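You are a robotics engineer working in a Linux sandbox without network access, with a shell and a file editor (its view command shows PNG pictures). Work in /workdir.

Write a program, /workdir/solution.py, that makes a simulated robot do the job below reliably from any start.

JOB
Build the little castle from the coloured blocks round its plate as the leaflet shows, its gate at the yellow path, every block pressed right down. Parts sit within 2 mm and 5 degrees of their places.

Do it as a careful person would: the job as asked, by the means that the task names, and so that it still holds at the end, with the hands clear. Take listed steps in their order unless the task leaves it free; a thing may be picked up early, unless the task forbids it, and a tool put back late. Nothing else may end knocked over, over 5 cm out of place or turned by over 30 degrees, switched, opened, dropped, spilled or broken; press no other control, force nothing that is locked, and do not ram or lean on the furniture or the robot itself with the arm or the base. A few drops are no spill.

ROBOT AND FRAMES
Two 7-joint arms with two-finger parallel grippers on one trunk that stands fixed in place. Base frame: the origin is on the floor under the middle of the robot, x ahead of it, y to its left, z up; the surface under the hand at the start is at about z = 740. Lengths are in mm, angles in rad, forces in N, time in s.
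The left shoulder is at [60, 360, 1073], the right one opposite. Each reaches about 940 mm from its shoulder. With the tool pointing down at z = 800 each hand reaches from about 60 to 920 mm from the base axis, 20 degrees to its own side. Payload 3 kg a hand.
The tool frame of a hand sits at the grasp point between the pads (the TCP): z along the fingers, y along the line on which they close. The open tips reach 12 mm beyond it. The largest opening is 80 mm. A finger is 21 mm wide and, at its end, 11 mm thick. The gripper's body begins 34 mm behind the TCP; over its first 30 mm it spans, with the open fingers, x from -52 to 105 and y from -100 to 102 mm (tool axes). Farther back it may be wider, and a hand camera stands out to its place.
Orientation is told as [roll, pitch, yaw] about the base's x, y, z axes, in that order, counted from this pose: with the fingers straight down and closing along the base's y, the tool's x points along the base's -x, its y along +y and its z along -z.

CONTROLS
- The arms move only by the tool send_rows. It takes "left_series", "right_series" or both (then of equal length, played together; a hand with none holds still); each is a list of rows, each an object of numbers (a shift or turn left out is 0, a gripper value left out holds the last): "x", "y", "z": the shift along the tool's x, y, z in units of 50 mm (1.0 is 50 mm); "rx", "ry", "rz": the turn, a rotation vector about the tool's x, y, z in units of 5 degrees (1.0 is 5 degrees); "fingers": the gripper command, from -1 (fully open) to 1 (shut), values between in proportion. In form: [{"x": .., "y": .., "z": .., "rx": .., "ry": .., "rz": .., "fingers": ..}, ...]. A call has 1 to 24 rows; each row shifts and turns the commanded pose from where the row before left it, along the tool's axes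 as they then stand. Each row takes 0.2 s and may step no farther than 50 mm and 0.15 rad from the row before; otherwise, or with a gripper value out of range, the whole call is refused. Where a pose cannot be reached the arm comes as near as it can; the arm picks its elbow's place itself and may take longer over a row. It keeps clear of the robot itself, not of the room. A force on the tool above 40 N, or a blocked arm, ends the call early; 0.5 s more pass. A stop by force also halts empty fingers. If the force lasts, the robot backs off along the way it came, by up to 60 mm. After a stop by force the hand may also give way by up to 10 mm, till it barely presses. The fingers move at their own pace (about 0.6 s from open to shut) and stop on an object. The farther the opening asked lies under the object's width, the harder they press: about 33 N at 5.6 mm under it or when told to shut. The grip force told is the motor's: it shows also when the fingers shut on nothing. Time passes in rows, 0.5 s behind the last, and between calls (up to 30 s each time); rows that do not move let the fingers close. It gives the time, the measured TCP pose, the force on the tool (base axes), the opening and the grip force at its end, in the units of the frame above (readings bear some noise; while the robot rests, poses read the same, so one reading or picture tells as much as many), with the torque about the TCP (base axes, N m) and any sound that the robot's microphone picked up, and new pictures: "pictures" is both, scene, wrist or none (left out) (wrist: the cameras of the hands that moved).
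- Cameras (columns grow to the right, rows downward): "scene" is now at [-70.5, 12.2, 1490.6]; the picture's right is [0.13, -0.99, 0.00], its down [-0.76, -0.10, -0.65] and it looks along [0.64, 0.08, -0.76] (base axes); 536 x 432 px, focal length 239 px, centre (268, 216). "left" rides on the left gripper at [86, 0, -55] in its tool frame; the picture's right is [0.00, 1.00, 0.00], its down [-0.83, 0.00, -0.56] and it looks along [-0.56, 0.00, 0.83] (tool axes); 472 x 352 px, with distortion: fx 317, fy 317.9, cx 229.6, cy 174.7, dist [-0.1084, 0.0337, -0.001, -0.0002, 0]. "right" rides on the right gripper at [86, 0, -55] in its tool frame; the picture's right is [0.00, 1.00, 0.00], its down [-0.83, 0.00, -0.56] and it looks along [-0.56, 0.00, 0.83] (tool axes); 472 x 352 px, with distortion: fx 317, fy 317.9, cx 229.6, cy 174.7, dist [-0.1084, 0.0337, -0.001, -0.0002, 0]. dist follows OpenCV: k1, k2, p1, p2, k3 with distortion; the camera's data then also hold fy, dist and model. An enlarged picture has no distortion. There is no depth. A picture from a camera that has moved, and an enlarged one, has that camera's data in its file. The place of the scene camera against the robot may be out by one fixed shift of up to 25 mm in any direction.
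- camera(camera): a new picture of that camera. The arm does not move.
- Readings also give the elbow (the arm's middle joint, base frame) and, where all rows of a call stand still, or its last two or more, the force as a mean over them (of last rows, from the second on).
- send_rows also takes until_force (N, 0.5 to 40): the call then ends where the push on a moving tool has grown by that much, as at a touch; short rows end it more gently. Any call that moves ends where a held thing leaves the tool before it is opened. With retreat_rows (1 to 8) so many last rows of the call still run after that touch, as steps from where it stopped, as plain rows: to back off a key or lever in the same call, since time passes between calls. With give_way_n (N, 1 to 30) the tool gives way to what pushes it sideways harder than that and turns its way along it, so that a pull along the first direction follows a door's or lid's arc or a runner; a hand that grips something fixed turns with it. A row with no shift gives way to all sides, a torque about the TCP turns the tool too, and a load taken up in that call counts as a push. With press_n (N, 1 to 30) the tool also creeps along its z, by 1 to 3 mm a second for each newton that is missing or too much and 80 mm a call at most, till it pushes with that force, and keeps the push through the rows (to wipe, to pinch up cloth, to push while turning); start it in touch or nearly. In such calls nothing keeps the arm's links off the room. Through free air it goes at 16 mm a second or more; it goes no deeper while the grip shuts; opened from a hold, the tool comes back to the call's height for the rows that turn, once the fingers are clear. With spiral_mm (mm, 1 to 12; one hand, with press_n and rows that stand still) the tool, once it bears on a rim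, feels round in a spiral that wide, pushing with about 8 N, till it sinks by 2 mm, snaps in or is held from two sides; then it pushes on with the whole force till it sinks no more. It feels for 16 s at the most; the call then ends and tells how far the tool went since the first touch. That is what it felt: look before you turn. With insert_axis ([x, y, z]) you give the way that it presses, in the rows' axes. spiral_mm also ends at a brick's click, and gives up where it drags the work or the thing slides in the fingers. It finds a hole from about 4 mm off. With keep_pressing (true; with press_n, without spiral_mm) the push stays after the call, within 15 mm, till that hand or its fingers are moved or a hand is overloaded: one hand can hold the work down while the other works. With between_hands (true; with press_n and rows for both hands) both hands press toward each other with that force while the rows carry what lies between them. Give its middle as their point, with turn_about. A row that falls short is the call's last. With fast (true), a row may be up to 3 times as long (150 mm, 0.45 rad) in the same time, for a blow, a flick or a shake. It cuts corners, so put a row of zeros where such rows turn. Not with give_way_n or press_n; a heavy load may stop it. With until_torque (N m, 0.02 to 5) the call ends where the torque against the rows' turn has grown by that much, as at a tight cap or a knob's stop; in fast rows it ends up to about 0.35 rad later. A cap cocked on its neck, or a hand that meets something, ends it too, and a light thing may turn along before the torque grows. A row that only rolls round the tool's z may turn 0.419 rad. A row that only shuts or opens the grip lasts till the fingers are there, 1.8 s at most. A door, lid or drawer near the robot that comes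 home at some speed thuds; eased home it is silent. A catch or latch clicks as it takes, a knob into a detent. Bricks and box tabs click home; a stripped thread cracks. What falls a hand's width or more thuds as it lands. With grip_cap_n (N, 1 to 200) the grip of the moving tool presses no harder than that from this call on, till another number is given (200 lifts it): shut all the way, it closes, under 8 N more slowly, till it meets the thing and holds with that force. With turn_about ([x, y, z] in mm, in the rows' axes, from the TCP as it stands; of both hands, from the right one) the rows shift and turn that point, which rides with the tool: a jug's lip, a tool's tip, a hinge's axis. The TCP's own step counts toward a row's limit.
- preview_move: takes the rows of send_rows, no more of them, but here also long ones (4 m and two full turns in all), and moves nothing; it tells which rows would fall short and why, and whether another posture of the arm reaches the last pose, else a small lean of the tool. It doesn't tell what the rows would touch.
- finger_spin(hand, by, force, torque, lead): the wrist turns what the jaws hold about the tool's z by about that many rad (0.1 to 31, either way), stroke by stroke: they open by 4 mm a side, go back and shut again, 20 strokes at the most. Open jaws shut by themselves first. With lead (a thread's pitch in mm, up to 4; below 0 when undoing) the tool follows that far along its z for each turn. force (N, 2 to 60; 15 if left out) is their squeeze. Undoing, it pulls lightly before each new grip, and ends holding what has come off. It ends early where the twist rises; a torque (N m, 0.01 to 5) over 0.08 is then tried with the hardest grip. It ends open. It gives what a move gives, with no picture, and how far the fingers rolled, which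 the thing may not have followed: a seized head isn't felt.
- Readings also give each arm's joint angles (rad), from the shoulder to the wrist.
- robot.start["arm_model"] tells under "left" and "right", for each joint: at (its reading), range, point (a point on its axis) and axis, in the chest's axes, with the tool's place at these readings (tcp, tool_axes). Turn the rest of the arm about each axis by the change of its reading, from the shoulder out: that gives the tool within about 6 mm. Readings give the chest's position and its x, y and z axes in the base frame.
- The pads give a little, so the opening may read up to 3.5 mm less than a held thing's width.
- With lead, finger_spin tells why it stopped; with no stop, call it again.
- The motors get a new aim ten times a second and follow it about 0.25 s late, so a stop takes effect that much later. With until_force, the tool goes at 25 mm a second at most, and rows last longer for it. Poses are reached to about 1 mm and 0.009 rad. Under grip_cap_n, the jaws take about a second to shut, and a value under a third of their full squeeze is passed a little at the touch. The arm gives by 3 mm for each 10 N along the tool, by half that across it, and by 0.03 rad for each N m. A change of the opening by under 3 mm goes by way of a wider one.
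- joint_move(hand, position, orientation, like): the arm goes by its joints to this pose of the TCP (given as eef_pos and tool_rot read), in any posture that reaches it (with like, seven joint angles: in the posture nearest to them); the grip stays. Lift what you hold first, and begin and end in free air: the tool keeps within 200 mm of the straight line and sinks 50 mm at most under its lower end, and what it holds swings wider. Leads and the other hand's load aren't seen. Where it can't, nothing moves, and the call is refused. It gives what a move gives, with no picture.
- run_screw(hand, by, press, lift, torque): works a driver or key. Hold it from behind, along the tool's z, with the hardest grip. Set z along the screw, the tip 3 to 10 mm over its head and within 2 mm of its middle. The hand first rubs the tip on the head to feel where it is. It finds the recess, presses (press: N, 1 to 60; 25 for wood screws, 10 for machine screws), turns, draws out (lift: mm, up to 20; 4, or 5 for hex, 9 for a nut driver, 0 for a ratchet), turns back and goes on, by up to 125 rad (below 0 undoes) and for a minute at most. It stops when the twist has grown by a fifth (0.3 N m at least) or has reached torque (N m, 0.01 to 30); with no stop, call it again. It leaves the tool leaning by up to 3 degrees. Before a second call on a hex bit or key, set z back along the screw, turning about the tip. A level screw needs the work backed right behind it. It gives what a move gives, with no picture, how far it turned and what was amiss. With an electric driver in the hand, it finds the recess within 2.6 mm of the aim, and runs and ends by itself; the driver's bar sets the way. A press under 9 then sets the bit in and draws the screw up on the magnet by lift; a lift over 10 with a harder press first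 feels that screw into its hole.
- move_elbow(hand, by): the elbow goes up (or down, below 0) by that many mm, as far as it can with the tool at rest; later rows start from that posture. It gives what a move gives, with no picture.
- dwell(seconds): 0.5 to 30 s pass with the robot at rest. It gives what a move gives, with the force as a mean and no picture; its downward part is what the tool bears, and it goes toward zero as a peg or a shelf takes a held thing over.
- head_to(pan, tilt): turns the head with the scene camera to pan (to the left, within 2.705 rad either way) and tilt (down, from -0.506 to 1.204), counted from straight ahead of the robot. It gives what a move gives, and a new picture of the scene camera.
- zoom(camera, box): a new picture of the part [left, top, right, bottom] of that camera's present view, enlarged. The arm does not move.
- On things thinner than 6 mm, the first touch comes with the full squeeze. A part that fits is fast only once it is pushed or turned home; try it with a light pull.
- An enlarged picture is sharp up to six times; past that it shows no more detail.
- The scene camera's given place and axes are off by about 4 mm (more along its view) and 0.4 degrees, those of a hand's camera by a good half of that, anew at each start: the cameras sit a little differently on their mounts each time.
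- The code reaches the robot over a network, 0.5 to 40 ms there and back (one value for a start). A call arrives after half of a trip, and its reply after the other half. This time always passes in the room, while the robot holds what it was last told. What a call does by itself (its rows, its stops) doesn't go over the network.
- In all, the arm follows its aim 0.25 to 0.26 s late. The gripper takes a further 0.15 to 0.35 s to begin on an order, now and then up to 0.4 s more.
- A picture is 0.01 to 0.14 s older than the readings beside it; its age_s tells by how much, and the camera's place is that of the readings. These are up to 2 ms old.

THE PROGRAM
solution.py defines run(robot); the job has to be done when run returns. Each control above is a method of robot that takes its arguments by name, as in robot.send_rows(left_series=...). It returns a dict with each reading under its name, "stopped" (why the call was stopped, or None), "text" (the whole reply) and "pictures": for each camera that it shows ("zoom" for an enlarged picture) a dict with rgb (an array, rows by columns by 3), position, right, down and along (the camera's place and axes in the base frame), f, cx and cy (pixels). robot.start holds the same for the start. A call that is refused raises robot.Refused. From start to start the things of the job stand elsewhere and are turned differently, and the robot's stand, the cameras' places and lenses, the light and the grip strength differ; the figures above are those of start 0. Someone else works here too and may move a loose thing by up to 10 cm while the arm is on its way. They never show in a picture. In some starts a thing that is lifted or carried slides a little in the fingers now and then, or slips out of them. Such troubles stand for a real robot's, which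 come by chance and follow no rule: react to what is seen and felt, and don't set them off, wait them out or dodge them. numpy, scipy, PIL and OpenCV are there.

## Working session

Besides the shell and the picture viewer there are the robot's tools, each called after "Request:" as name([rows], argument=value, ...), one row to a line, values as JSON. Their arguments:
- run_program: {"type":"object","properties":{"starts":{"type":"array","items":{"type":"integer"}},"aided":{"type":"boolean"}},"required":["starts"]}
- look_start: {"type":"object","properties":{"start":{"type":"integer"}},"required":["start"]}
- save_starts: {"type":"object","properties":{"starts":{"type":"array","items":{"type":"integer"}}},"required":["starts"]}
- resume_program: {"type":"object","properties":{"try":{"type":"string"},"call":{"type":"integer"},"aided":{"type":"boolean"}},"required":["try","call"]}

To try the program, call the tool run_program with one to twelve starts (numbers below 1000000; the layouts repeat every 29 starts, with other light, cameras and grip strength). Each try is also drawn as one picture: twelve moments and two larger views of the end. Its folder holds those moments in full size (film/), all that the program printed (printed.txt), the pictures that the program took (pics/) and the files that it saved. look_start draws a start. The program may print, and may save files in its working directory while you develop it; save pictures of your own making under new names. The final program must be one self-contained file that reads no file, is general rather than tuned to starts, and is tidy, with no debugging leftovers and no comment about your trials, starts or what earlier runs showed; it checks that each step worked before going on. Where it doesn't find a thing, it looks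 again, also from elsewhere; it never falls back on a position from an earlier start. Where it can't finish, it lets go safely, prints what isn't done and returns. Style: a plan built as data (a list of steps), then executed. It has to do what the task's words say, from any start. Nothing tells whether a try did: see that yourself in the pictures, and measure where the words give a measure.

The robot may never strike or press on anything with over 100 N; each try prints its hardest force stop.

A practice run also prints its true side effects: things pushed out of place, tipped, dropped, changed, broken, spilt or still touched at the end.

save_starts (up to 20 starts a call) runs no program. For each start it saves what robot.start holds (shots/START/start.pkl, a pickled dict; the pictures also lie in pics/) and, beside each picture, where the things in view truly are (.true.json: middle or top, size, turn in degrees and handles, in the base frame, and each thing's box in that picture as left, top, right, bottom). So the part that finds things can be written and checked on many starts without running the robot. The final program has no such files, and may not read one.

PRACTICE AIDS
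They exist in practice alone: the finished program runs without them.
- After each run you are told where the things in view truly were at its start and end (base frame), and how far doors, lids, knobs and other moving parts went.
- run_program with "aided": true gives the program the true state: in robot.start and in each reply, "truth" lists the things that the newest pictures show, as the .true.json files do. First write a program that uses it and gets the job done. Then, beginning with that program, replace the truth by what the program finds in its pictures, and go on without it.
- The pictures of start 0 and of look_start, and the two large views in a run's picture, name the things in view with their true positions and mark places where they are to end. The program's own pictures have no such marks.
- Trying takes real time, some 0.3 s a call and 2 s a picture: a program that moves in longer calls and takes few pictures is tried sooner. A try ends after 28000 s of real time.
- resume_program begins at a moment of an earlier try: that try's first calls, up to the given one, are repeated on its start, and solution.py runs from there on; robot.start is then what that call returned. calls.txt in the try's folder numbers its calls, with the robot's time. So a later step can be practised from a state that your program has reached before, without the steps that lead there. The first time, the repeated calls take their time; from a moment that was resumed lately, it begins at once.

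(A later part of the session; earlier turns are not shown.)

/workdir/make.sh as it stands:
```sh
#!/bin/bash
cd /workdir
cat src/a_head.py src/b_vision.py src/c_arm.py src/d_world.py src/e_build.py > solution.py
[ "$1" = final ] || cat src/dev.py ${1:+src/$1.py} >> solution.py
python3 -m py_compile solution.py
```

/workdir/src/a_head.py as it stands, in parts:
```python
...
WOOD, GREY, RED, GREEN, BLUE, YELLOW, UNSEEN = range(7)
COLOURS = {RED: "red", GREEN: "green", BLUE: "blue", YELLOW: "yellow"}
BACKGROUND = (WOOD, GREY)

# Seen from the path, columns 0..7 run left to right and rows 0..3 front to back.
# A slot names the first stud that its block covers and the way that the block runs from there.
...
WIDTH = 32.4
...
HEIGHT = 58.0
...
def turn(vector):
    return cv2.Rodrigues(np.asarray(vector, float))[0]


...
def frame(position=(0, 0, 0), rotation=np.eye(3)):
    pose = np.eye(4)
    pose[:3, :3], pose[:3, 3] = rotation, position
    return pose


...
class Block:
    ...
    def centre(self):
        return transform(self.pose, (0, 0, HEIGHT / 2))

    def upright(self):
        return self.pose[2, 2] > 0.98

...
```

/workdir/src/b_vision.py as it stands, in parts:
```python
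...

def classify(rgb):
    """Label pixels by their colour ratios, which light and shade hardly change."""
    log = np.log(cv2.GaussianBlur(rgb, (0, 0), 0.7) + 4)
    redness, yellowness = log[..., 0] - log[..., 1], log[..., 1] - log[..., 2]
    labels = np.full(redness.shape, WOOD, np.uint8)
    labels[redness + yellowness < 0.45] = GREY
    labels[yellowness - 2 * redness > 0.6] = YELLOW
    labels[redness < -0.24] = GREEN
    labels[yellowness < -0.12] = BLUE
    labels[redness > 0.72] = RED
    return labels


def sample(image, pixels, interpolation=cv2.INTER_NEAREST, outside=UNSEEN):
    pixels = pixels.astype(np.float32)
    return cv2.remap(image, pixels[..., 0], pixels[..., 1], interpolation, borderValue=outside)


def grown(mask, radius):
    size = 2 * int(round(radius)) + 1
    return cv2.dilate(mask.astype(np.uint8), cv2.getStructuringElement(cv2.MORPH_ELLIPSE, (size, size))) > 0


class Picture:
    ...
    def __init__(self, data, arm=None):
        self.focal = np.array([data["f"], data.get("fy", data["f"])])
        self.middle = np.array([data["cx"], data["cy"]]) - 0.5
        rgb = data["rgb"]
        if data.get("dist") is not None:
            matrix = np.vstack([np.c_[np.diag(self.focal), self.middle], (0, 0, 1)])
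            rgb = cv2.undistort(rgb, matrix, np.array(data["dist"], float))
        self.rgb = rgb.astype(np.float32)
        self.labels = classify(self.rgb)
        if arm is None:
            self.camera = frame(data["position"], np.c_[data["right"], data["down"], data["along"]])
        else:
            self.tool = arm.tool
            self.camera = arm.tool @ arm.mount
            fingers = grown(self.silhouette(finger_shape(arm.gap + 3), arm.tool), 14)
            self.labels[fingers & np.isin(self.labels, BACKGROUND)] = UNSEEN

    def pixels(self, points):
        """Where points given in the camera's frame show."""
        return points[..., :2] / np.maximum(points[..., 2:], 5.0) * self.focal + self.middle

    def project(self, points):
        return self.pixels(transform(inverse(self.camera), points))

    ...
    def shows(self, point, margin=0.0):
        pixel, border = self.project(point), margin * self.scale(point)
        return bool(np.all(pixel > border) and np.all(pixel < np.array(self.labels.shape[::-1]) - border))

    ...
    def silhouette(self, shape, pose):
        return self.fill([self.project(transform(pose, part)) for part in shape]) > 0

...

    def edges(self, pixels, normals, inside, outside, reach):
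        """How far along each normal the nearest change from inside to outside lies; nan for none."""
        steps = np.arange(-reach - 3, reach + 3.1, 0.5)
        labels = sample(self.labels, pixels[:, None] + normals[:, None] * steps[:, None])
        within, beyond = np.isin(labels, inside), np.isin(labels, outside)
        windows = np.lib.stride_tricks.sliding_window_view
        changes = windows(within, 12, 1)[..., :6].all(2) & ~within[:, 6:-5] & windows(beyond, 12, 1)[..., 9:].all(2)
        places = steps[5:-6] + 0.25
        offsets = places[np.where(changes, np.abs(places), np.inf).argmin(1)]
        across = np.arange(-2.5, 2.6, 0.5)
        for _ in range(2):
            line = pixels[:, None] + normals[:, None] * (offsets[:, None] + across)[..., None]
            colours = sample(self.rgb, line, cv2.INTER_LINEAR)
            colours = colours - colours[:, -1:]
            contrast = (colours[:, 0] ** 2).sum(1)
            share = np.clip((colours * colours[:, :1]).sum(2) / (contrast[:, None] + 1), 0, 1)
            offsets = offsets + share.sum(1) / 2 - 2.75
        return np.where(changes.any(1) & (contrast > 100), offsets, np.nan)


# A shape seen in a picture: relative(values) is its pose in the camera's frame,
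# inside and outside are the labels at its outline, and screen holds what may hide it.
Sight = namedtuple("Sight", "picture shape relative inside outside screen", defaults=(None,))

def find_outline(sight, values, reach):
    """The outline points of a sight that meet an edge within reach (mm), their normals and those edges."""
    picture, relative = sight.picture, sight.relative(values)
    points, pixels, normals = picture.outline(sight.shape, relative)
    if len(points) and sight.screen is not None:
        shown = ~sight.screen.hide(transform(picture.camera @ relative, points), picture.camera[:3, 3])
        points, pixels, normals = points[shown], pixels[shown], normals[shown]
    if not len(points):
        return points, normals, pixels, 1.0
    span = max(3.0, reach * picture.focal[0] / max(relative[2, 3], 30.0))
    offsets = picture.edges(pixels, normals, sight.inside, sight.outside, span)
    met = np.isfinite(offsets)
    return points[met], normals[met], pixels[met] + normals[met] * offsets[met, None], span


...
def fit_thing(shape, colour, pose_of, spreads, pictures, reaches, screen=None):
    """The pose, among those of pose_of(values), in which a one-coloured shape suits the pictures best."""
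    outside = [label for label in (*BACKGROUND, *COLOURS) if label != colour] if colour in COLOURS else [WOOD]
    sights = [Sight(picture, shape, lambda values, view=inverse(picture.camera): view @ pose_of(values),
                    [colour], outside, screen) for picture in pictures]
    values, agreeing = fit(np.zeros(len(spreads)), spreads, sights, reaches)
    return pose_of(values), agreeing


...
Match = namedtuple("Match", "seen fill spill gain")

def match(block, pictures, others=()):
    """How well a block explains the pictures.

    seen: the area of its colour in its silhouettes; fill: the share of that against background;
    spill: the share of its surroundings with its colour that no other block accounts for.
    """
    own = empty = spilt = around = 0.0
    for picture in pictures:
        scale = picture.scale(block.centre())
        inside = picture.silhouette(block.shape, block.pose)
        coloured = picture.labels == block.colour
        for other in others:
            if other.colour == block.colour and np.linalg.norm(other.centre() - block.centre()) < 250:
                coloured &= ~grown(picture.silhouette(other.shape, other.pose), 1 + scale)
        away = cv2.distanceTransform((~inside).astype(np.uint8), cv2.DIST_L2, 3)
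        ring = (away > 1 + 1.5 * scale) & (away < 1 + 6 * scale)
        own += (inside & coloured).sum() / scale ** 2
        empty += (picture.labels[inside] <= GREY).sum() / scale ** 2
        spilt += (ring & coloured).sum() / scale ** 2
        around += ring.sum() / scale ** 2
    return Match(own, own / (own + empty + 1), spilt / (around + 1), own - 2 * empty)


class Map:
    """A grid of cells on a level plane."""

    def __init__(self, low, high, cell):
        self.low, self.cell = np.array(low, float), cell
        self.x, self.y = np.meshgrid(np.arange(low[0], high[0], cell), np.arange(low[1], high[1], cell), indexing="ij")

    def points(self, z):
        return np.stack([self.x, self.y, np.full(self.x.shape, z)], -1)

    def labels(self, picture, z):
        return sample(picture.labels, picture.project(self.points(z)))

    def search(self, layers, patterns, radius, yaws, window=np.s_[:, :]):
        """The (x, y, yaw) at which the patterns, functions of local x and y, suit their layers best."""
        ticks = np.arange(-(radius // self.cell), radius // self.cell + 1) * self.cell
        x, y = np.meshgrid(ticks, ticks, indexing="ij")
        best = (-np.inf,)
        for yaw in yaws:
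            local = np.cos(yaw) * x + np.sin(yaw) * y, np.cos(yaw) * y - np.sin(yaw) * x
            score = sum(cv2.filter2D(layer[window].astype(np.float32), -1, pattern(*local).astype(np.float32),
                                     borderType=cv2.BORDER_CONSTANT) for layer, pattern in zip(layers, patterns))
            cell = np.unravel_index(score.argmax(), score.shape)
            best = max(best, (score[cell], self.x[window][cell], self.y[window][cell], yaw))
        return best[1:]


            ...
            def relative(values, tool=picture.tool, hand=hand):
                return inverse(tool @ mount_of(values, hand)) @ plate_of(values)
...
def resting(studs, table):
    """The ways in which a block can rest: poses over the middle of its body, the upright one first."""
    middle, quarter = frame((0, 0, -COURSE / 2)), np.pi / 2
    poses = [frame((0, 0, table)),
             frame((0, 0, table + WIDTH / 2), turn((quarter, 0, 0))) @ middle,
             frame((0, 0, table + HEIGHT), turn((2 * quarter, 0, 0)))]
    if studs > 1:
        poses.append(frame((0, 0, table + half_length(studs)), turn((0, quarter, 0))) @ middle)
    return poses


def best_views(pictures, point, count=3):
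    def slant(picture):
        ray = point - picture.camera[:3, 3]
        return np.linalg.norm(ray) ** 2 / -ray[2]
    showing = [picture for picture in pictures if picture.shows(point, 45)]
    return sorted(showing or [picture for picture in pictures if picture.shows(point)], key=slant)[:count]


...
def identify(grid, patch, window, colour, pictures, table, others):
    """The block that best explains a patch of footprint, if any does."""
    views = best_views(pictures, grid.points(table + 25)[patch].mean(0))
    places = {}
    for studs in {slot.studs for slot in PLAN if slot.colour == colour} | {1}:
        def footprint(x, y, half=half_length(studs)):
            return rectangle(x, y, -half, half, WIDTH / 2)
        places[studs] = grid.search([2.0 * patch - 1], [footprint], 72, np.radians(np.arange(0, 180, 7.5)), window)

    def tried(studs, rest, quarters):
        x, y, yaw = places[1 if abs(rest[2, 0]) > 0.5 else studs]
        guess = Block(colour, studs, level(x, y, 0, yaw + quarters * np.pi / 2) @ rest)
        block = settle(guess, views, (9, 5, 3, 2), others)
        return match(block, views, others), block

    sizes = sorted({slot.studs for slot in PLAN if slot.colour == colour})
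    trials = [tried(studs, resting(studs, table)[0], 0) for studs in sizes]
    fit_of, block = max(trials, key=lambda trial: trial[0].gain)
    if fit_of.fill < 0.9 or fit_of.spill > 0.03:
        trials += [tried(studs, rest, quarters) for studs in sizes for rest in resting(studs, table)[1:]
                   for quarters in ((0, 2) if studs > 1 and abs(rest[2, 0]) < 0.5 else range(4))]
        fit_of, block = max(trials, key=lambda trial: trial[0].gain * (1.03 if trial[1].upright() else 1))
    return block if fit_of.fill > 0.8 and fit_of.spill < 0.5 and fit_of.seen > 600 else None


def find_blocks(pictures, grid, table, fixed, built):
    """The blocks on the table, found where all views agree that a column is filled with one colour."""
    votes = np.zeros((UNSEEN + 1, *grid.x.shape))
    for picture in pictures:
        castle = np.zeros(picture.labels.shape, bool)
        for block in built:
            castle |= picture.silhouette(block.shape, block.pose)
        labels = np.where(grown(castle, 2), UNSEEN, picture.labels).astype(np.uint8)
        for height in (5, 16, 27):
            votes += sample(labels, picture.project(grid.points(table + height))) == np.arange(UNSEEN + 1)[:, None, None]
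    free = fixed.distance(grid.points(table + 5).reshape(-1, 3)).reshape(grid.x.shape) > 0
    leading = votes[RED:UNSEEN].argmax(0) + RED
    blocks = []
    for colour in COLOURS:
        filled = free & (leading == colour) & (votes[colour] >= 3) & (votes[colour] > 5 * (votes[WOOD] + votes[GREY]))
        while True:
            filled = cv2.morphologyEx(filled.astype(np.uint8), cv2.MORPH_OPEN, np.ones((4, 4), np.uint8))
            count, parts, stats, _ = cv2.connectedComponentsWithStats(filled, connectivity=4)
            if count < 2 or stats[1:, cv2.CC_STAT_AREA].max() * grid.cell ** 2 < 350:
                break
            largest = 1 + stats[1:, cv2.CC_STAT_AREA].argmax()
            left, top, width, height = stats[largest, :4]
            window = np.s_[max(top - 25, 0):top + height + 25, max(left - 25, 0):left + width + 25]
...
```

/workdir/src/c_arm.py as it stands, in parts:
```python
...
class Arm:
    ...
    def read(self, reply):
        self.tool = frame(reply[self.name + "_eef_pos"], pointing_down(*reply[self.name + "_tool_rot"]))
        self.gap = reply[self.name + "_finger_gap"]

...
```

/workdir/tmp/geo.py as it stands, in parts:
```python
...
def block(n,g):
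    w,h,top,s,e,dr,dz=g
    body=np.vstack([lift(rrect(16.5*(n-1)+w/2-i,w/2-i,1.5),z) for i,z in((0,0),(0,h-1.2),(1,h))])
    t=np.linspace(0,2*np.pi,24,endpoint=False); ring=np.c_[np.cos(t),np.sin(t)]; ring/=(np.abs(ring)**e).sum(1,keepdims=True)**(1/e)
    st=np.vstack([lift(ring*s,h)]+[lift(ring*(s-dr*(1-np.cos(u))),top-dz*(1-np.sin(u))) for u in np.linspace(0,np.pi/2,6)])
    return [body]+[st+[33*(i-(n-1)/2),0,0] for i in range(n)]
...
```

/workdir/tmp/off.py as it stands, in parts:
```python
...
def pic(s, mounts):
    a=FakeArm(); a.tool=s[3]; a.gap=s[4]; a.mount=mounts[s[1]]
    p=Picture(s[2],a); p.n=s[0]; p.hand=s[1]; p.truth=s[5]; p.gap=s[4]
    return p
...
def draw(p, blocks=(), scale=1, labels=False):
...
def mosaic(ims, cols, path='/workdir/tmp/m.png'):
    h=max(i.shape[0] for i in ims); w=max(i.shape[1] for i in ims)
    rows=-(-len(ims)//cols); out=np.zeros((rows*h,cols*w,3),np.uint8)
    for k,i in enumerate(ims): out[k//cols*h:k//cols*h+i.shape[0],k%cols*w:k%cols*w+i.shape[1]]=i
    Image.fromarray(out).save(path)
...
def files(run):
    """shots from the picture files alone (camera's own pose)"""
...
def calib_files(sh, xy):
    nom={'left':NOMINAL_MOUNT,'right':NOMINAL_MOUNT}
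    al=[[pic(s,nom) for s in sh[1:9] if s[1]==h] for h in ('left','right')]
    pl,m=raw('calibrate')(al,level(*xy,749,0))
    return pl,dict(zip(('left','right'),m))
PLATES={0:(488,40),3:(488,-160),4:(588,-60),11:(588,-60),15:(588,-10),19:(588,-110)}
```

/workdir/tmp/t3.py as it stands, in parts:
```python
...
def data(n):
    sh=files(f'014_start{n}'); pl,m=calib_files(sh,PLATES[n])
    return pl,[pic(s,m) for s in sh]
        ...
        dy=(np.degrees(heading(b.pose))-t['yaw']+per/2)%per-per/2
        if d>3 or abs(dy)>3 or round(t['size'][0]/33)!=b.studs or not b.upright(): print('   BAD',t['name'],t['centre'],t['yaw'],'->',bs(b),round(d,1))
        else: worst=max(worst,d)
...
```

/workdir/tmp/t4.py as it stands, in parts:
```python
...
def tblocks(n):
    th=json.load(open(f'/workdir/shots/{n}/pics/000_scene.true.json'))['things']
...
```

```bash
cd /workdir; python3 - <<'EOF'
p='src/b_vision.py'; s=open(p).read()
a=s.index('def match('); b=s.index('class Map:')
s=s[:a]+'''def match(block, pictures, others=()):
    """How well a block explains the pictures.

    seen: the area of its colour in its silhouettes; fill: the share of that against plain background
    (glare and grazing light bleach a block's edges); spill: the share of its surroundings
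    with its colour that no other block accounts for.
    """
    own = pale = empty = spilt = around = 0.0
    for picture in pictures:
        scale = picture.scale(block.centre())
        inside = picture.silhouette(block.shape, block.pose)
        coloured, background = picture.labels == block.colour, picture.labels <= GREY
        pale += (inside & background).sum() / scale ** 2
        empty += (inside & background & ~grown(coloured, 1.5 + 2 * scale)).sum() / scale ** 2
        for other in others:
            if other.colour == block.colour and np.linalg.norm(other.centre() - block.centre()) < 250:
                coloured &= ~grown(picture.silhouette(other.shape, other.pose), 1 + scale)
        ring = grown(inside, 1 + 6 * scale) & ~grown(inside, 1 + 1.5 * scale)
        own += (inside & coloured).sum() / scale ** 2
        spilt += (ring & coloured).sum() / scale ** 2
        around += ring.sum() / scale ** 2
    return Match(own, own / (own + empty + 1), spilt / (around + 1), own - pale / 2 - empty)


'''+s[b:]
s=s.replace('''    size = 2 * int(round(radius)) + 1
    return cv2.dilate(mask.astype(np.uint8), cv2.getStructuringElement(cv2.MORPH_ELLIPSE, (size, size))) > 0
''','''    return cv2.distanceTransform((~mask).astype(np.uint8), cv2.DIST_L2, 3) <= radius
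''')
s=s.replace('''    poses = [frame((0, 0, table)),
             frame((0, 0, table + WIDTH / 2), turn((quarter, 0, 0))) @ middle,
             frame((0, 0, table + HEIGHT), turn((2 * quarter, 0, 0)))]
''','''    poses = [frame((0, 0, table)), frame((0, 0, table + WIDTH / 2), turn((quarter, 0, 0))) @ middle]
''')
s=s.replace('''    showing = [picture for picture in pictures if picture.shows(point, 45)]
    return sorted(showing or [picture for picture in pictures if picture.shows(point)], key=slant)[:count]
''','''    return sorted((picture for picture in pictures if picture.shows(point)), key=slant)[:4]
''').replace("def best_views(pictures, point, count=3):","def best_views(pictures, point):")
s=s.replace("if fit_of.fill < 0.9 or fit_of.spill > 0.03:","if fit_of.fill < 0.96 or fit_of.spill > 0.03:")
s=s.replace("trial[0].gain * (1.03 if trial[1].upright() else 1)","trial[0].gain * (1.05 if trial[1].upright() else 1)")
s=s.replace('''    labels[redness < -0.24] = GREEN
''','''    labels[(redness < -0.24) | (labels == YELLOW) & (redness < -0.1)] = GREEN
''')
s=s.replace("labels[redness > 0.72] = RED","labels[(redness > 0.72) | (redness > 0.45) & (redness > 1.6 * yellowness)] = RED")
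open(p,'w').write(s)
EOF
./make.sh; cd tmp; python3 t3.py 0,3,4,11,15,19; python3 t3.py 0,11 v | awk '$NF+0>=0' | grep -v "NOT UP" | awk '{ if ($(NF-2)>0.85) print }' | cut -c1-120 | head -70
```

```text
0 leaflet [797.46  10.09 742.  ] -1.0 found 15 0.7 10.1 s
   BAD two-stud castle block [443.0, -200.0, 769.0] -94.0 -> red3 c=[ 506.5 -219.3  769. ] yaw 81.6 66.4
   BAD one-stud castle block [383.0, 314.0, 769.0] -134.0 -> green1 c=[464.3 249.2 769. ] yaw 100.7 104.0
   worst 3.0
3 leaflet [ 730.32 -223.98  742.  ] 0.3 found 14 0.6 8.8 s
   BAD three-stud castle block [724.0, 76.0, 769.0] -157.0 -> blue3 c=[727.1  75.5 769. ] yaw 23.8 3.2
   BAD three-stud castle block [633.0, -613.0, 769.0] 36.0 -> blue3 c=[ 635.9 -614.1  769. ] yaw 35.2 3.1
   BAD three-stud castle block [535.0, 256.0, 769.0] 37.0 -> red3 c=[538.1 257.5 769. ] yaw 37.3 3.5
   BAD two-stud castle block [438.0, -415.0, 769.0] -73.0 -> red3 c=[ 516.3 -384.   769. ] yaw 65.6 84.2
   BAD two-stud castle block [644.0, -58.0, 769.0] -88.0 -> yellow2 c=[647. -59. 769.] yaw 91.1 3.2
   BAD four-stud castle block [663.0, -451.0, 769.0] -89.0 -> red4 c=[ 665.8 -452.4  769. ] yaw 90.5 3.1
   BAD two-stud castle block [490.0, 88.0, 769.0] -109.0 -> blue2 c=[493.3  87.7 769. ] yaw 71.0 3.3
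   BAD one-stud castle block [598.0, -352.0, 769.0] -102.0 -> red3 c=[ 516.3 -384.   769. ] yaw 65.6 87.8
   BAD one-stud castle block [371.0, 115.0, 769.0] -90.0 -> yellow1 c=[372.8 114.5 769. ] yaw 167.9 1.9
   BAD two-stud castle block [660.0, 192.0, 769.0] -116.0 -> yellow2 c=[663.4 192.6 769. ] yaw 64.2 3.5
   worst 2.6
4 leaflet [898.46 -43.43 742.  ] -2.3 found 15 0.6 10.0 s
   BAD two-stud castle block [527.0, -279.0, 769.0] -88.0 -> yellow2 c=[ 529.8 -283.3  772.7] yaw -88.8 NOT UPRIGHT z=[ 0.02 -1.    0.  ] 6.3
   BAD two-stud castle block [829.0, 51.0, 769.0] -89.0 -> yellow2 c=[831.9  52.1 769. ] yaw 90.6 3.1
   BAD two-stud castle block [784.0, -119.0, 769.0] -78.0 -> blue2 c=[ 790.5 -118.9  769. ] yaw 88.0 6.5
   BAD one-stud castle block [691.0, -270.0, 769.0] -62.0 -> yellow1 c=[ 693.5 -269.1  769. ] yaw -176.4 2.6
   BAD one-stud castle block [529.0, 227.0, 769.0] -108.0 -> green1 c=[580.4 124.3 769. ] yaw 88.7 114.8
   worst 2.6
11 leaflet [909.98 -22.86 742.  ] -3.8 found 15 0.6 9.9 s
   BAD two-stud castle block [558.0, -316.0, 769.0] -70.0 -> yellow1 c=[ 602.3 -237.3  769. ] yaw 155.6 90.3
   BAD one-stud castle block [532.0, 154.0, 769.0] -72.0 -> green1 c=[530.3 156.7 769. ] yaw -171.4 3.2
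   BAD two-stud castle block [602.0, 132.0, 769.0] -65.0 -> green1 c=[530.3 156.7 769. ] yaw -171.4 75.9
   BAD one-stud castle block [528.0, 309.0, 769.0] -113.0 -> yellow1 c=[526.7 311.3 769. ] yaw 70.9 2.7
   worst 2.0
15 leaflet [847.47  25.51 742.  ] 4.2 found 14 0.6 10.4 s
   BAD three-stud castle block [631.0, -244.0, 769.0] -88.0 -> red3 c=[ 632.1 -229.1  769. ] yaw 92.7 14.9
   BAD two-stud castle block [533.0, -235.0, 769.0] 121.0 -> yellow1 c=[ 534.3 -231.9  756.2] yaw 32.1 NOT UPRIGHT z=[ 0.53 -0.85  0.  ] 13.2
   BAD two-stud castle block [581.0, -356.0, 769.0] -27.0 -> green1 c=[ 586.5 -354.8  756.2] yaw -125.1 NOT UPRIGHT z=[-0.82  0.57  0.  ] 14.0
   BAD two-stud castle block [575.0, 234.0, 769.0] -69.0 -> blue2 c=[576.2 235.6 772.7] yaw -73.0 NOT UPRIGHT z=[ 0.29 -0.96  0.  ] 4.2
   BAD one-stud castle block [686.0, -203.0, 769.0] -79.0 -> red3 c=[ 632.1 -229.1  769. ] yaw 92.7 59.9
   BAD one-stud castle block [558.0, 344.0, 769.0] -7.0 -> red3 c=[637.9 415.3 769. ] yaw 175.3 107.1
   worst 2.7
19 leaflet [881.89 -38.36 742.  ] -5.9 found 15 0.6 12.3 s
   BAD three-stud castle block [615.0, -318.0, 769.0] -103.0 -> red3 c=[ 617.8 -308.8  769. ] yaw 76.9 9.7
   BAD two-stud castle block [519.0, -337.0, 769.0] 137.0 -> yellow1 c=[ 510.7 -330.6  756.2] yaw -127.4 NOT UPRIGHT z=[-0.79  0.61  0.  ] 16.5
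   BAD one-stud castle block [697.0, -302.0, 769.0] -67.0 -> red4 c=[ 770.4 -301.8  769. ] yaw 83.4 73.4
   BAD one-stud castle block [662.0, 169.0, 769.0] -87.0 -> blue2 c=[602.1 173.1 769. ] yaw 73.3 60.0
   worst 2.9
      try red1 c=[ 726.9 -179.   769. ] yaw 112.1 4 [6515.09    1.      0.49 6361.22]
      try red3 c=[ 724.4 -173.3  769. ] yaw 113.5 4 [15609.52     1.       0.13 15033.04]
      try red4 c=[ 730.6 -187.6  769. ] yaw 113.3 4 [18922.58     0.99     0.   17927.88]
      try red1 c=[420.9 458.2 769. ] yaw 119.7 2 [3061.72    0.99    0.24 2775.33]
      try red3 c=[448.9 474.8 769. ] yaw 31.2 2 [7610.1     0.99    0.   6973.84]
      try red1 c=[ 511.3 -186.6  769. ] yaw 172.6 4 [5287.25    0.93    0.21 4210.44]
      try red3 c=[ 506.5 -219.3  769. ] yaw 81.6 4 [12465.48     0.92     0.    9648.01]
      try red1 c=[ 626.8 -263.8  769. ] yaw 113.9 4 [3997.63    0.86    0.07 2480.47]
      try green1 c=[ 390.2 -315.1  769. ] yaw 136.2 2 [3134.03    0.99    0.23 3026.53]
      try green2 c=[ 401.8 -302.9  769. ] yaw 46.1 2 [5357.66    0.99    0.   5106.84]
      try green1 c=[703.7 -71.9 769. ] yaw 102.6 4 [6952.33    1.      0.   6670.95]
      try green1 c=[464.3 249.2 769. ] yaw 100.7 2 [2616.47    0.99    0.   2425.16]
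      try green1 c=[589.3 353.1 769. ] yaw 111.5 4 [5639.5     0.96    0.19 4975.62]
      try blue2 c=[715.1 309.8 769. ] yaw 110.8 4 [11592.09     0.99     0.17 10977.83]
      try blue3 c=[721.  294.7 769. ] yaw 110.7 4 [15557.73     0.99     0.   14696.14]
      try blue3 c=[ 707.5 -399.3  769. ] yaw 137.0 3 [7622.21    0.96    0.   6735.17]
      try blue2 c=[630.9 153.3 769. ] yaw 86.8 4 [9892.76    1.      0.   9184.85]
      try blue2 c=[630.9  30.8 769. ] yaw 93.5 4 [10342.15     0.96     0.    8810.06]
      try yellow1 c=[674.8 454.1 769. ] yaw 103.6 4 [5232.44    1.      0.38 5038.46]
      try yellow2 c=[672.9 460.5 769. ] yaw 104.2 4 [9743.11    1.      0.   9334.45]
      try yellow1 c=[741.9  85.9 769. ] yaw 83.2 2 [3453.97    1.      0.22 3257.44]
      try yellow2 c=[744.5 101.9 769. ] yaw 81.5 2 [5855.9     0.99    0.   5428.45]
      try yellow1 c=[609.8 -96.9 769. ] yaw 162.6 4 [5971.54    0.97    0.   5083.08]
   BAD two-stud castle block [443.0, -200.0, 769.0] -94.0 -> red3 c=[ 506.5 -219.3  769. ] yaw 81.6 66.4
   BAD one-stud castle block [383.0, 314.0, 769.0] -134.0 -> green1 c=[464.3 249.2 769. ] yaw 100.7 104.0
      try red1 c=[ 830.7 -268.   769. ] yaw 149.7 4 [5567.31    0.99    0.29 5282.84]
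      try red3 c=[ 815.4 -296.8  769. ] yaw 62.4 4 [16310.53     0.98     0.17 15079.49]
      try red4 c=[ 808.  -311.2  769. ] yaw 62.6 4 [20694.75     0.96     0.   18330.31]
      try red1 c=[649.6 342.4 769. ] yaw 109.4 3 [4549.89    1.      0.24 4353.62]
      try red3 c=[676.  352.4 769. ] yaw 20.9 3 [11707.57     0.99     0.   10905.39]
      try red1 c=[ 762.3 -147.5  769. ] yaw 155.9 4 [4246.31    0.98    0.16 3815.56]
      try red3 c=[ 749.2 -177.4  769. ] yaw 66.3 4 [12576.74     0.98     0.   11383.58]
      try green1 c=[651.8 210.5 769. ] yaw 89.7 4 [5998.49    1.      0.24 5870.23]
      try green2 c=[651.6 222.6 769. ] yaw 89.7 4 [10032.73     0.99     0.    9599.49]
      try green1 c=[ 609.5 -462.8  769. ] yaw 138.0 3 [4527.88    1.      0.22 4432.49]
      try blue2 c=[ 713.2 -516.3  769. ] yaw 78.7 3 [7164.73    1.      0.23 6979.27]
      try blue3 c=[ 716.6 -500.3  769. ] yaw 78.2 3 [11040.71     1.       0.   10693.84]
      try blue2 c=[734.1 158.  769. ] yaw 100.8 4 [10097.51     0.99     0.16  9621.67]
      try blue2 c=[750.3 -31.5 769. ] yaw 122.6 4 [10794.35     0.99     0.    9940.18]
      try yellow1 c=[912.1 256.  769. ] yaw 82.8 2 [3722.75    0.99    0.5  3570.04]
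      try yellow1 c=[849.7 -21.2 769. ] yaw 68.1 2 [3780.38    1.      0.26 3657.92]
      try yellow2 c=[845.1 -36.6 769. ] yaw 72.4 2 [6598.95    1.      0.   6276.76]
      try yellow1 c=[ 602.3 -237.3  769. ] yaw 155.6 4 [4437.41    0.93    0.   3390.62]
      try yellow1 c=[526.7 311.3 769. ] yaw 70.9 2 [2694.44    0.96    0.   2259.31]
   BAD two-stud castle block [558.0, -316.0, 769.0] -70.0 -> yellow1 c=[ 602.3 -237.3  769. ] yaw 155.6 90.3
   BAD one-stud castle block [532.0, 154.0, 769.0] -72.0 -> green1 c=[530.3 156.7 769. ] yaw -171.4 3.2
   BAD two-stud castle block [602.0, 132.0, 769.0] -65.0 -> green1 c=[530.3 156.7 769. ] yaw -171.4 75.9
   BAD one-stud castle block [528.0, 309.0, 769.0] -113.0 -> yellow1 c=[526.7 311.3 769. ] yaw 70.9 2.7
```

```bash
cd /workdir/tmp; cat > t5.py <<'EOF'
from t4 import *
ims=[]
for n,idx in ((0,4),(0,14),(11,4),(11,11),(15,2)):
    pl,ps=data(n); b=tblocks(n)[idx]
    vs=[p for p in ps[9:] if p.shows(b.centre(),-20)]
    row=[]
    for p in vs[:5]:
        u,v=p.project(b.centre()).astype(int)
        for lab in (False,True):
            im=np.pad(draw(p,[b],2,lab),((200,200),(200,200),(0,0)))[200+2*v-80:200+2*v+80,200+2*u-80:200+2*u+80].copy()
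            cv2.putText(im,str(p.n),(2,14),0,.5,(255,255,255),1); row.append(im)
    ims+=row+[np.zeros((160,160,3),np.uint8)]*(10-len(row))
mosaic(ims,10)
EOF
python3 t5.py
```

```text
(no output)
```

View /workdir/tmp/m.png

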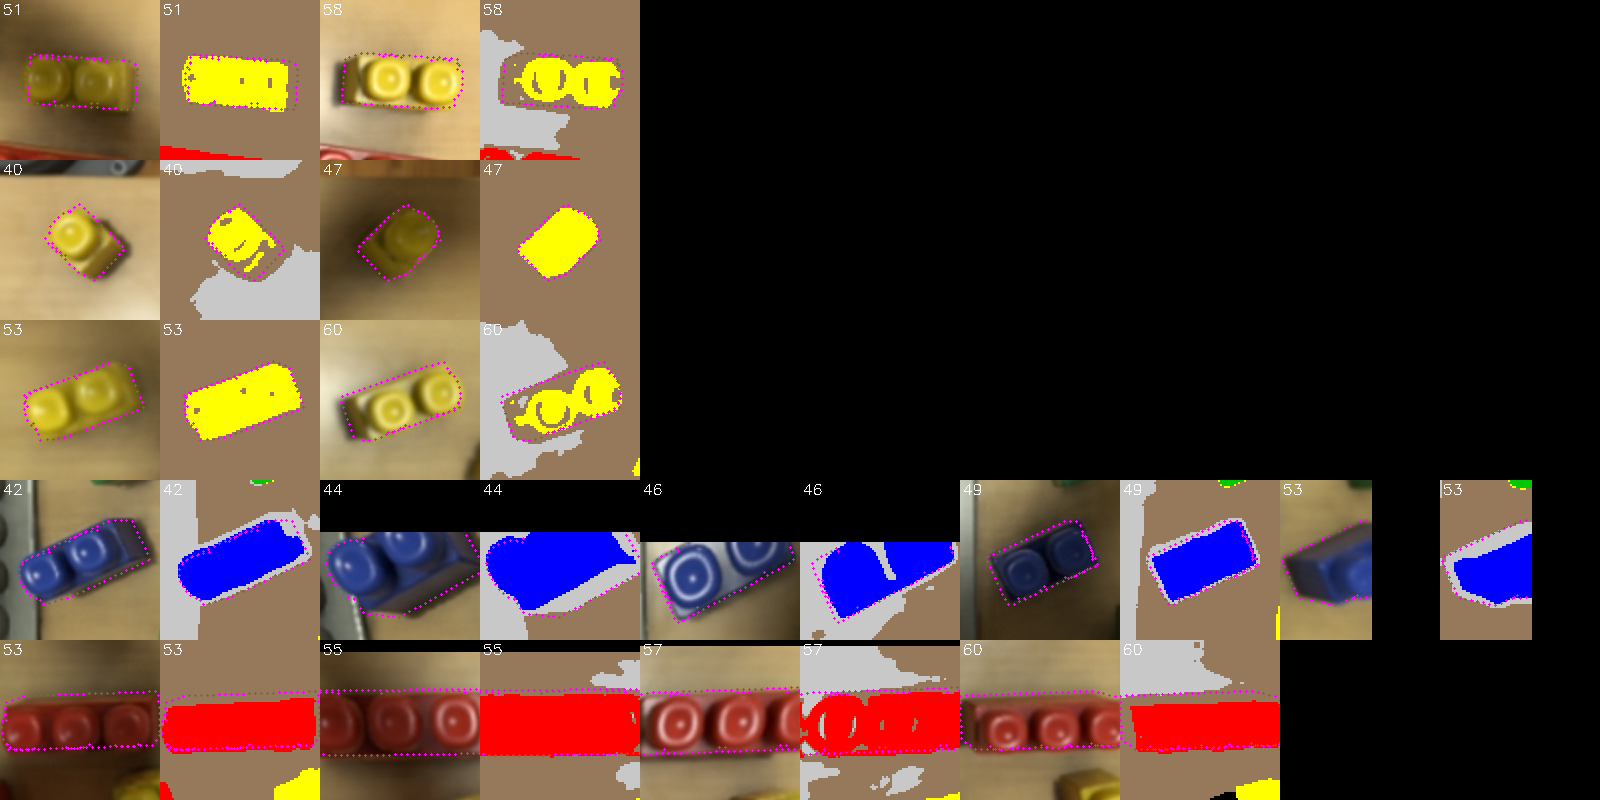

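```bash
cd /workdir/tmp; cat > t6.py <<'EOF'
from off import *
sh=files('013_start0'); pl,m=calib_files(sh,PLATES[0])
ims=[]
for s in sh[-4:]:
    p=pic(s,m); ims+=[draw(p),draw(p,labels=True)]
mosaic(ims,4)
EOF
python3 t6.py
```

```text
(no output)
```

View /workdir/tmp/m.png

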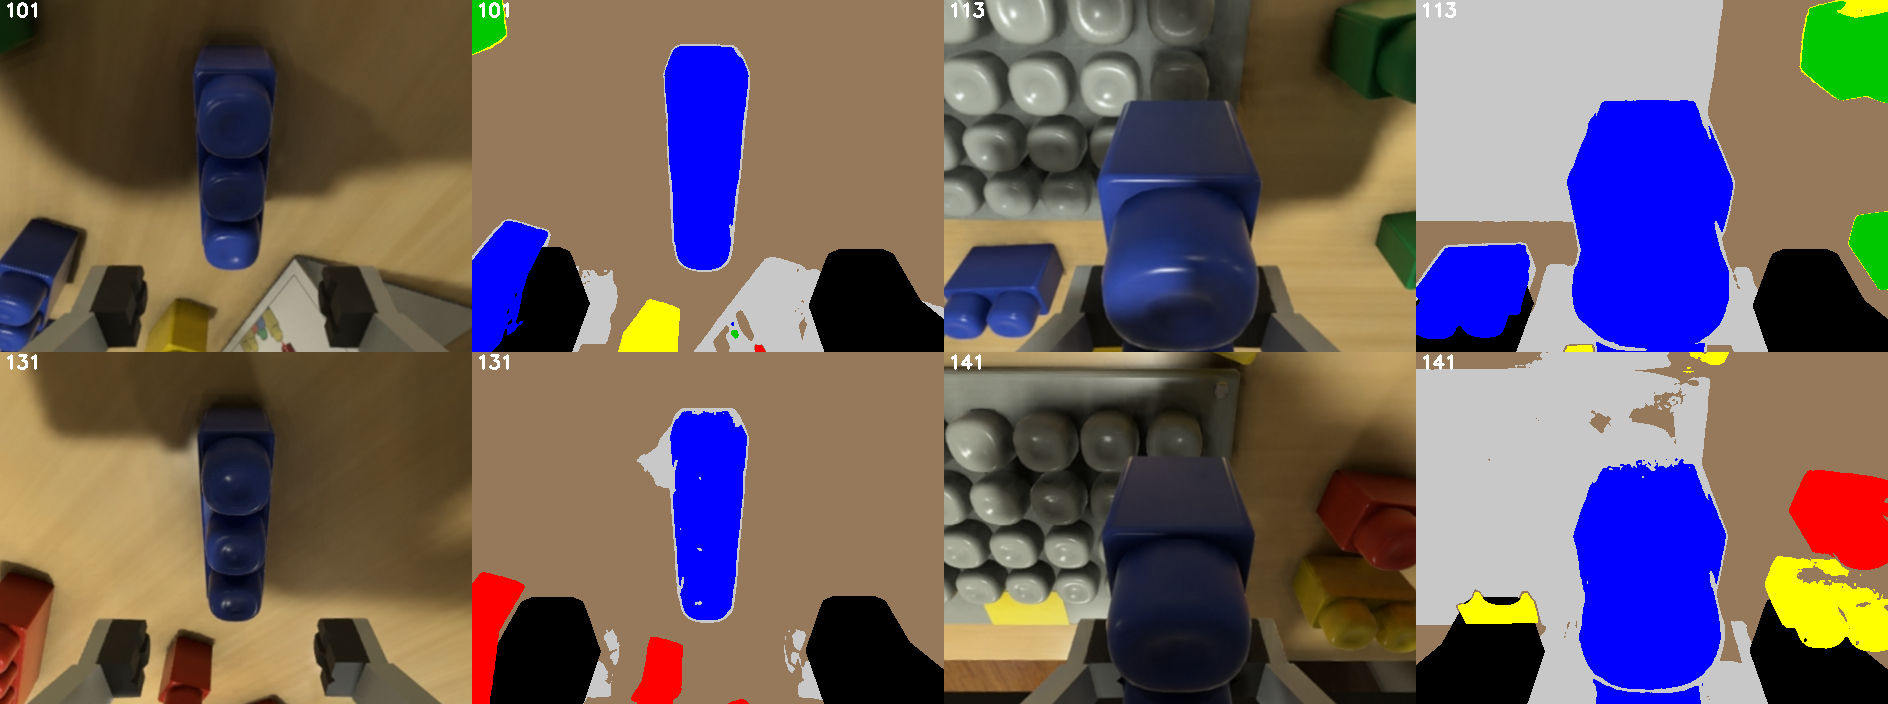

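```bash
cd /workdir; python3 - <<'EOF'
p='src/b_vision.py'; s=open(p).read()
a=s.index('def classify('); b=s.index('def sample(')
s=s[:a]+'''def classify(chroma):
    """Label pixels by their colour ratios, which light and shade hardly change."""
    redness, yellowness = chroma[..., 0], chroma[..., 1]
    labels = np.full(redness.shape, WOOD, np.uint8)
    labels[redness + yellowness < 0.45] = GREY
    labels[yellowness - 2 * redness > 0.6] = YELLOW
    labels[redness < np.where(labels == YELLOW, -0.1, -0.24)] = GREEN
    labels[yellowness < -0.12] = BLUE
    labels[redness > np.clip(1.6 * yellowness, 0.45, 0.72)] = RED
    return labels


'''+s[b:]
s=s.replace('''        self.labels = classify(self.rgb)
''','''        self.chroma = -np.diff(np.log(cv2.GaussianBlur(self.rgb, (0, 0), 0.7) + 4), axis=2)
        self.labels = classify(self.chroma)
''')
a=s.index('    def edges('); b=s.index('# A shape seen in a picture')
s=s[:a]+'''    def edges(self, pixels, normals, inside, outside, reach, rim):
        """How far along each normal the nearest change from inside to outside lies; nan for none.

        The labels may end up to rim short of it, where glare or grazing light bleach a block.
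        """
        def profile(image, offsets, interpolation=cv2.INTER_LINEAR):
            return sample(image, pixels[:, None] + normals[:, None] * offsets[..., None], interpolation)

        steps = np.arange(-reach - rim - 3, reach + 3.1, 0.5)
        labels = profile(self.labels, steps, cv2.INTER_NEAREST)
        within, beyond = np.isin(labels, inside), np.isin(labels, outside)
        windows = np.lib.stride_tricks.sliding_window_view
        changes = windows(within, 12, 1)[..., :6].all(2) & ~within[:, 6:-5] & windows(beyond, 12, 1)[..., 9:].all(2)
        places = steps[5:-6] + 0.25
        offsets = places[np.where(changes, np.abs(places), np.inf).argmin(1)]
        if rim:
            steps = np.arange(-3, rim + 2, 0.5)
            chroma = profile(self.chroma, offsets[:, None] + steps)
            jumps = np.linalg.norm(chroma[:, 6:] - chroma[:, :-6], axis=2)
            clear = jumps >= np.maximum(0.45 * jumps.max(1, keepdims=True), 0.1)
            clear[:, 1:] &= jumps[:, 1:] >= jumps[:, :-1]
            offsets = offsets + np.where(clear, steps[3:-3], 0).max(1)
        for _ in range(2):
            colours = profile(self.rgb, offsets[:, None] + np.arange(-2.5, 2.6, 0.5))
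            colours = colours - colours[:, -1:]
            contrast = (colours[:, 0] ** 2).sum(1)
            share = np.clip((colours * colours[:, :1]).sum(2) / (contrast[:, None] + 1), 0, 1)
            offsets = offsets + share.sum(1) / 2 - 2.75
        return np.where(changes.any(1) & (contrast > 100) & (np.abs(offsets) < reach + 1), offsets, np.nan)


'''+s[b:]
s=s.replace('''    span = max(3.0, reach * picture.focal[0] / max(relative[2, 3], 30.0))
    offsets = picture.edges(pixels, normals, sight.inside, sight.outside, span)
''','''    scale = picture.focal[0] / max(relative[2, 3], 30.0)
    span = max(3.0, reach * scale)
    offsets = picture.edges(pixels, normals, sight.inside, sight.outside, span, sight.rim * scale)
''')
s=s.replace('''# A shape seen in a picture: relative(values) is its pose in the camera's frame,
# inside and outside are the labels at its outline, and screen holds what may hide it.
Sight = namedtuple("Sight", "picture shape relative inside outside screen", defaults=(None,))''','''# A shape seen in a picture: relative(values) is its pose in the camera's frame, inside and outside
# are the labels at its outline, rim is how much of it may be bleached, and screen holds what may hide it.
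Sight = namedtuple("Sight", "picture shape relative inside outside rim screen", defaults=(0, None))''')
s=s.replace("[colour], outside, screen) for picture","[colour], outside, BLEACHED_RIM * (colour in COLOURS), screen) for picture")
s=s.replace("~grown(coloured, 1.5 + 2 * scale)","~grown(coloured, 1 + BLEACHED_RIM * scale)")
s=s.replace('''        labels = np.where(grown(castle, 2), UNSEEN, picture.labels).astype(np.uint8)
        for height in (5, 16, 27):''','''        bleached = grown(np.isin(picture.labels, list(COLOURS)), 3) & (picture.labels <= GREY)
        labels = np.where(grown(castle, 2) | bleached, UNSEEN, picture.labels).astype(np.uint8)
        for height in (9, 16, 23, 30):''')
s=s.replace("(votes[colour] >= 3) & (votes[colour] > 5 * (votes[WOOD] + votes[GREY]))","(votes[colour] >= 3) & (votes[colour] > 3 * (votes[WOOD] + votes[GREY]))")
s=s.replace('''    trials = [tried(studs, resting(studs, table)[0], 0) for studs in sizes]''','''    trials = [tried(studs, resting(studs, table)[0], quarters) for studs in sizes
              for quarters in ((0, 1 / 3, 2 / 3) if studs == 1 else (0,))]''')
open(p,'w').write(s)
p='src/a_head.py'; s=open(p).read()
s=s.replace('''BACKGROUND = (WOOD, GREY)
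''','''BACKGROUND = (WOOD, GREY)
BLEACHED_RIM = 3.5  # so much of a block's edge may lose its colour in glare or grazing light
''')
open(p,'w').write(s)
EOF
./make.sh; cd tmp; sed -i 's/if d>3 or abs(dy)>3/if d>4.5 or abs(dy)>5/' t3.py; python3 t3.py 0,3,4,11,15,19
```

```text
0 leaflet [797.46  10.1  742.  ] -1.0 found 17 0.6 11.1 s
   BAD three-stud castle block [505.0, -219.0, 769.0] -98.0 -> red3 c=[ 507.3 -213.4  769. ] yaw 81.4 6.1
   BAD two-stud castle block [443.0, -200.0, 769.0] -94.0 -> yellow1 c=[ 442.8 -203.4  756.2] yaw -5.3 NOT UPRIGHT z=[-0.09 -1.    0.  ] 13.2
   worst 3.0
3 leaflet [ 730.39 -223.93  742.  ] 0.3 found 15 0.6 11.9 s
   BAD two-stud castle block [490.0, 88.0, 769.0] -109.0 -> blue2 c=[495.1  93.2 769. ] yaw 70.7 7.3
   BAD one-stud castle block [598.0, -352.0, 769.0] -102.0 -> red3 c=[ 516.2 -383.5  769. ] yaw 66.3 87.6
   worst 4.0
4 leaflet [898.46 -43.43 742.  ] -2.3 found 17 0.6 11.1 s
   worst 3.4
11 leaflet [909.98 -22.86 742.  ] -3.8 found 16 0.6 10.1 s
   BAD one-stud castle block [602.0, -239.0, 769.0] -114.0 -> red1 c=[ 678.7 -233.5  769. ] yaw 111.1 76.9
   worst 2.2
15 leaflet [847.46  25.49 742.  ] 4.2 found 13 0.6 11.9 s
   BAD three-stud castle block [631.0, -244.0, 769.0] -88.0 -> red3 c=[ 632.5 -234.5  769. ] yaw 92.3 9.6
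   BAD one-stud castle block [480.0, 189.0, 769.0] 140.0 -> green1 c=[480.3 191.2 769. ] yaw -179.6 2.2
   BAD two-stud castle block [575.0, 234.0, 769.0] -69.0 -> green2 c=[653.6 196.5 769. ] yaw 102.5 87.1
   BAD one-stud castle block [686.0, -203.0, 769.0] -79.0 -> red3 c=[ 632.5 -234.5  769. ] yaw 92.3 62.1
   BAD one-stud castle block [558.0, 344.0, 769.0] -7.0 -> red3 c=[638.  415.2 769. ] yaw -4.7 107.1
   worst 2.6
19 leaflet [881.9  -38.36 742.  ] -5.9 found 17 0.6 13.2 s
   BAD three-stud castle block [615.0, -318.0, 769.0] -103.0 -> red3 c=[ 617.8 -309.   769. ] yaw 77.0 9.4
   BAD one-stud castle block [596.0, 76.0, 769.0] -76.0 -> green1 c=[598.9  77.7 769. ] yaw 115.6 3.4
   BAD two-stud castle block [602.0, 172.0, 769.0] -108.0 -> blue2 c=[603.6 175.7 772.7] yaw 70.6 NOT UPRIGHT z=[0.33 0.94 0.  ] 5.5
   BAD one-stud castle block [697.0, -302.0, 769.0] -67.0 -> yellow1 c=[ 703.1 -302.2  769. ] yaw 150.2 6.1
   BAD one-stud castle block [662.0, 169.0, 769.0] -87.0 -> yellow1 c=[672.4 174.2 769. ] yaw 130.8 11.7
   worst 2.9
```

```bash
cd /workdir/tmp; cat > t5.py <<'EOF'
from t4 import *
ims=[]
for n,idx in ((15,2),(15,13),(15,14),(15,11),(19,14),(0,4)):
    pl,ps=data(n); b=tblocks(n)[idx]
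    vs=[p for p in ps[9:] if p.shows(b.centre(),-20)]
    row=[]
    for p in vs[:5]:
        u,v=p.project(b.centre()).astype(int)
        for lab in (False,True):
            im=np.pad(draw(p,[b],2,lab),((200,200),(200,200),(0,0)))[200+2*v-90:200+2*v+90,200+2*u-90:200+2*u+90].copy()
            cv2.putText(im,str(p.n),(2,14),0,.5,(255,255,255),1); row.append(im)
    ims+=row+[np.zeros((180,180,3),np.uint8)]*(10-len(row))
mosaic(ims,10)
EOF
python3 t5.py
```

```text
(no output)
```

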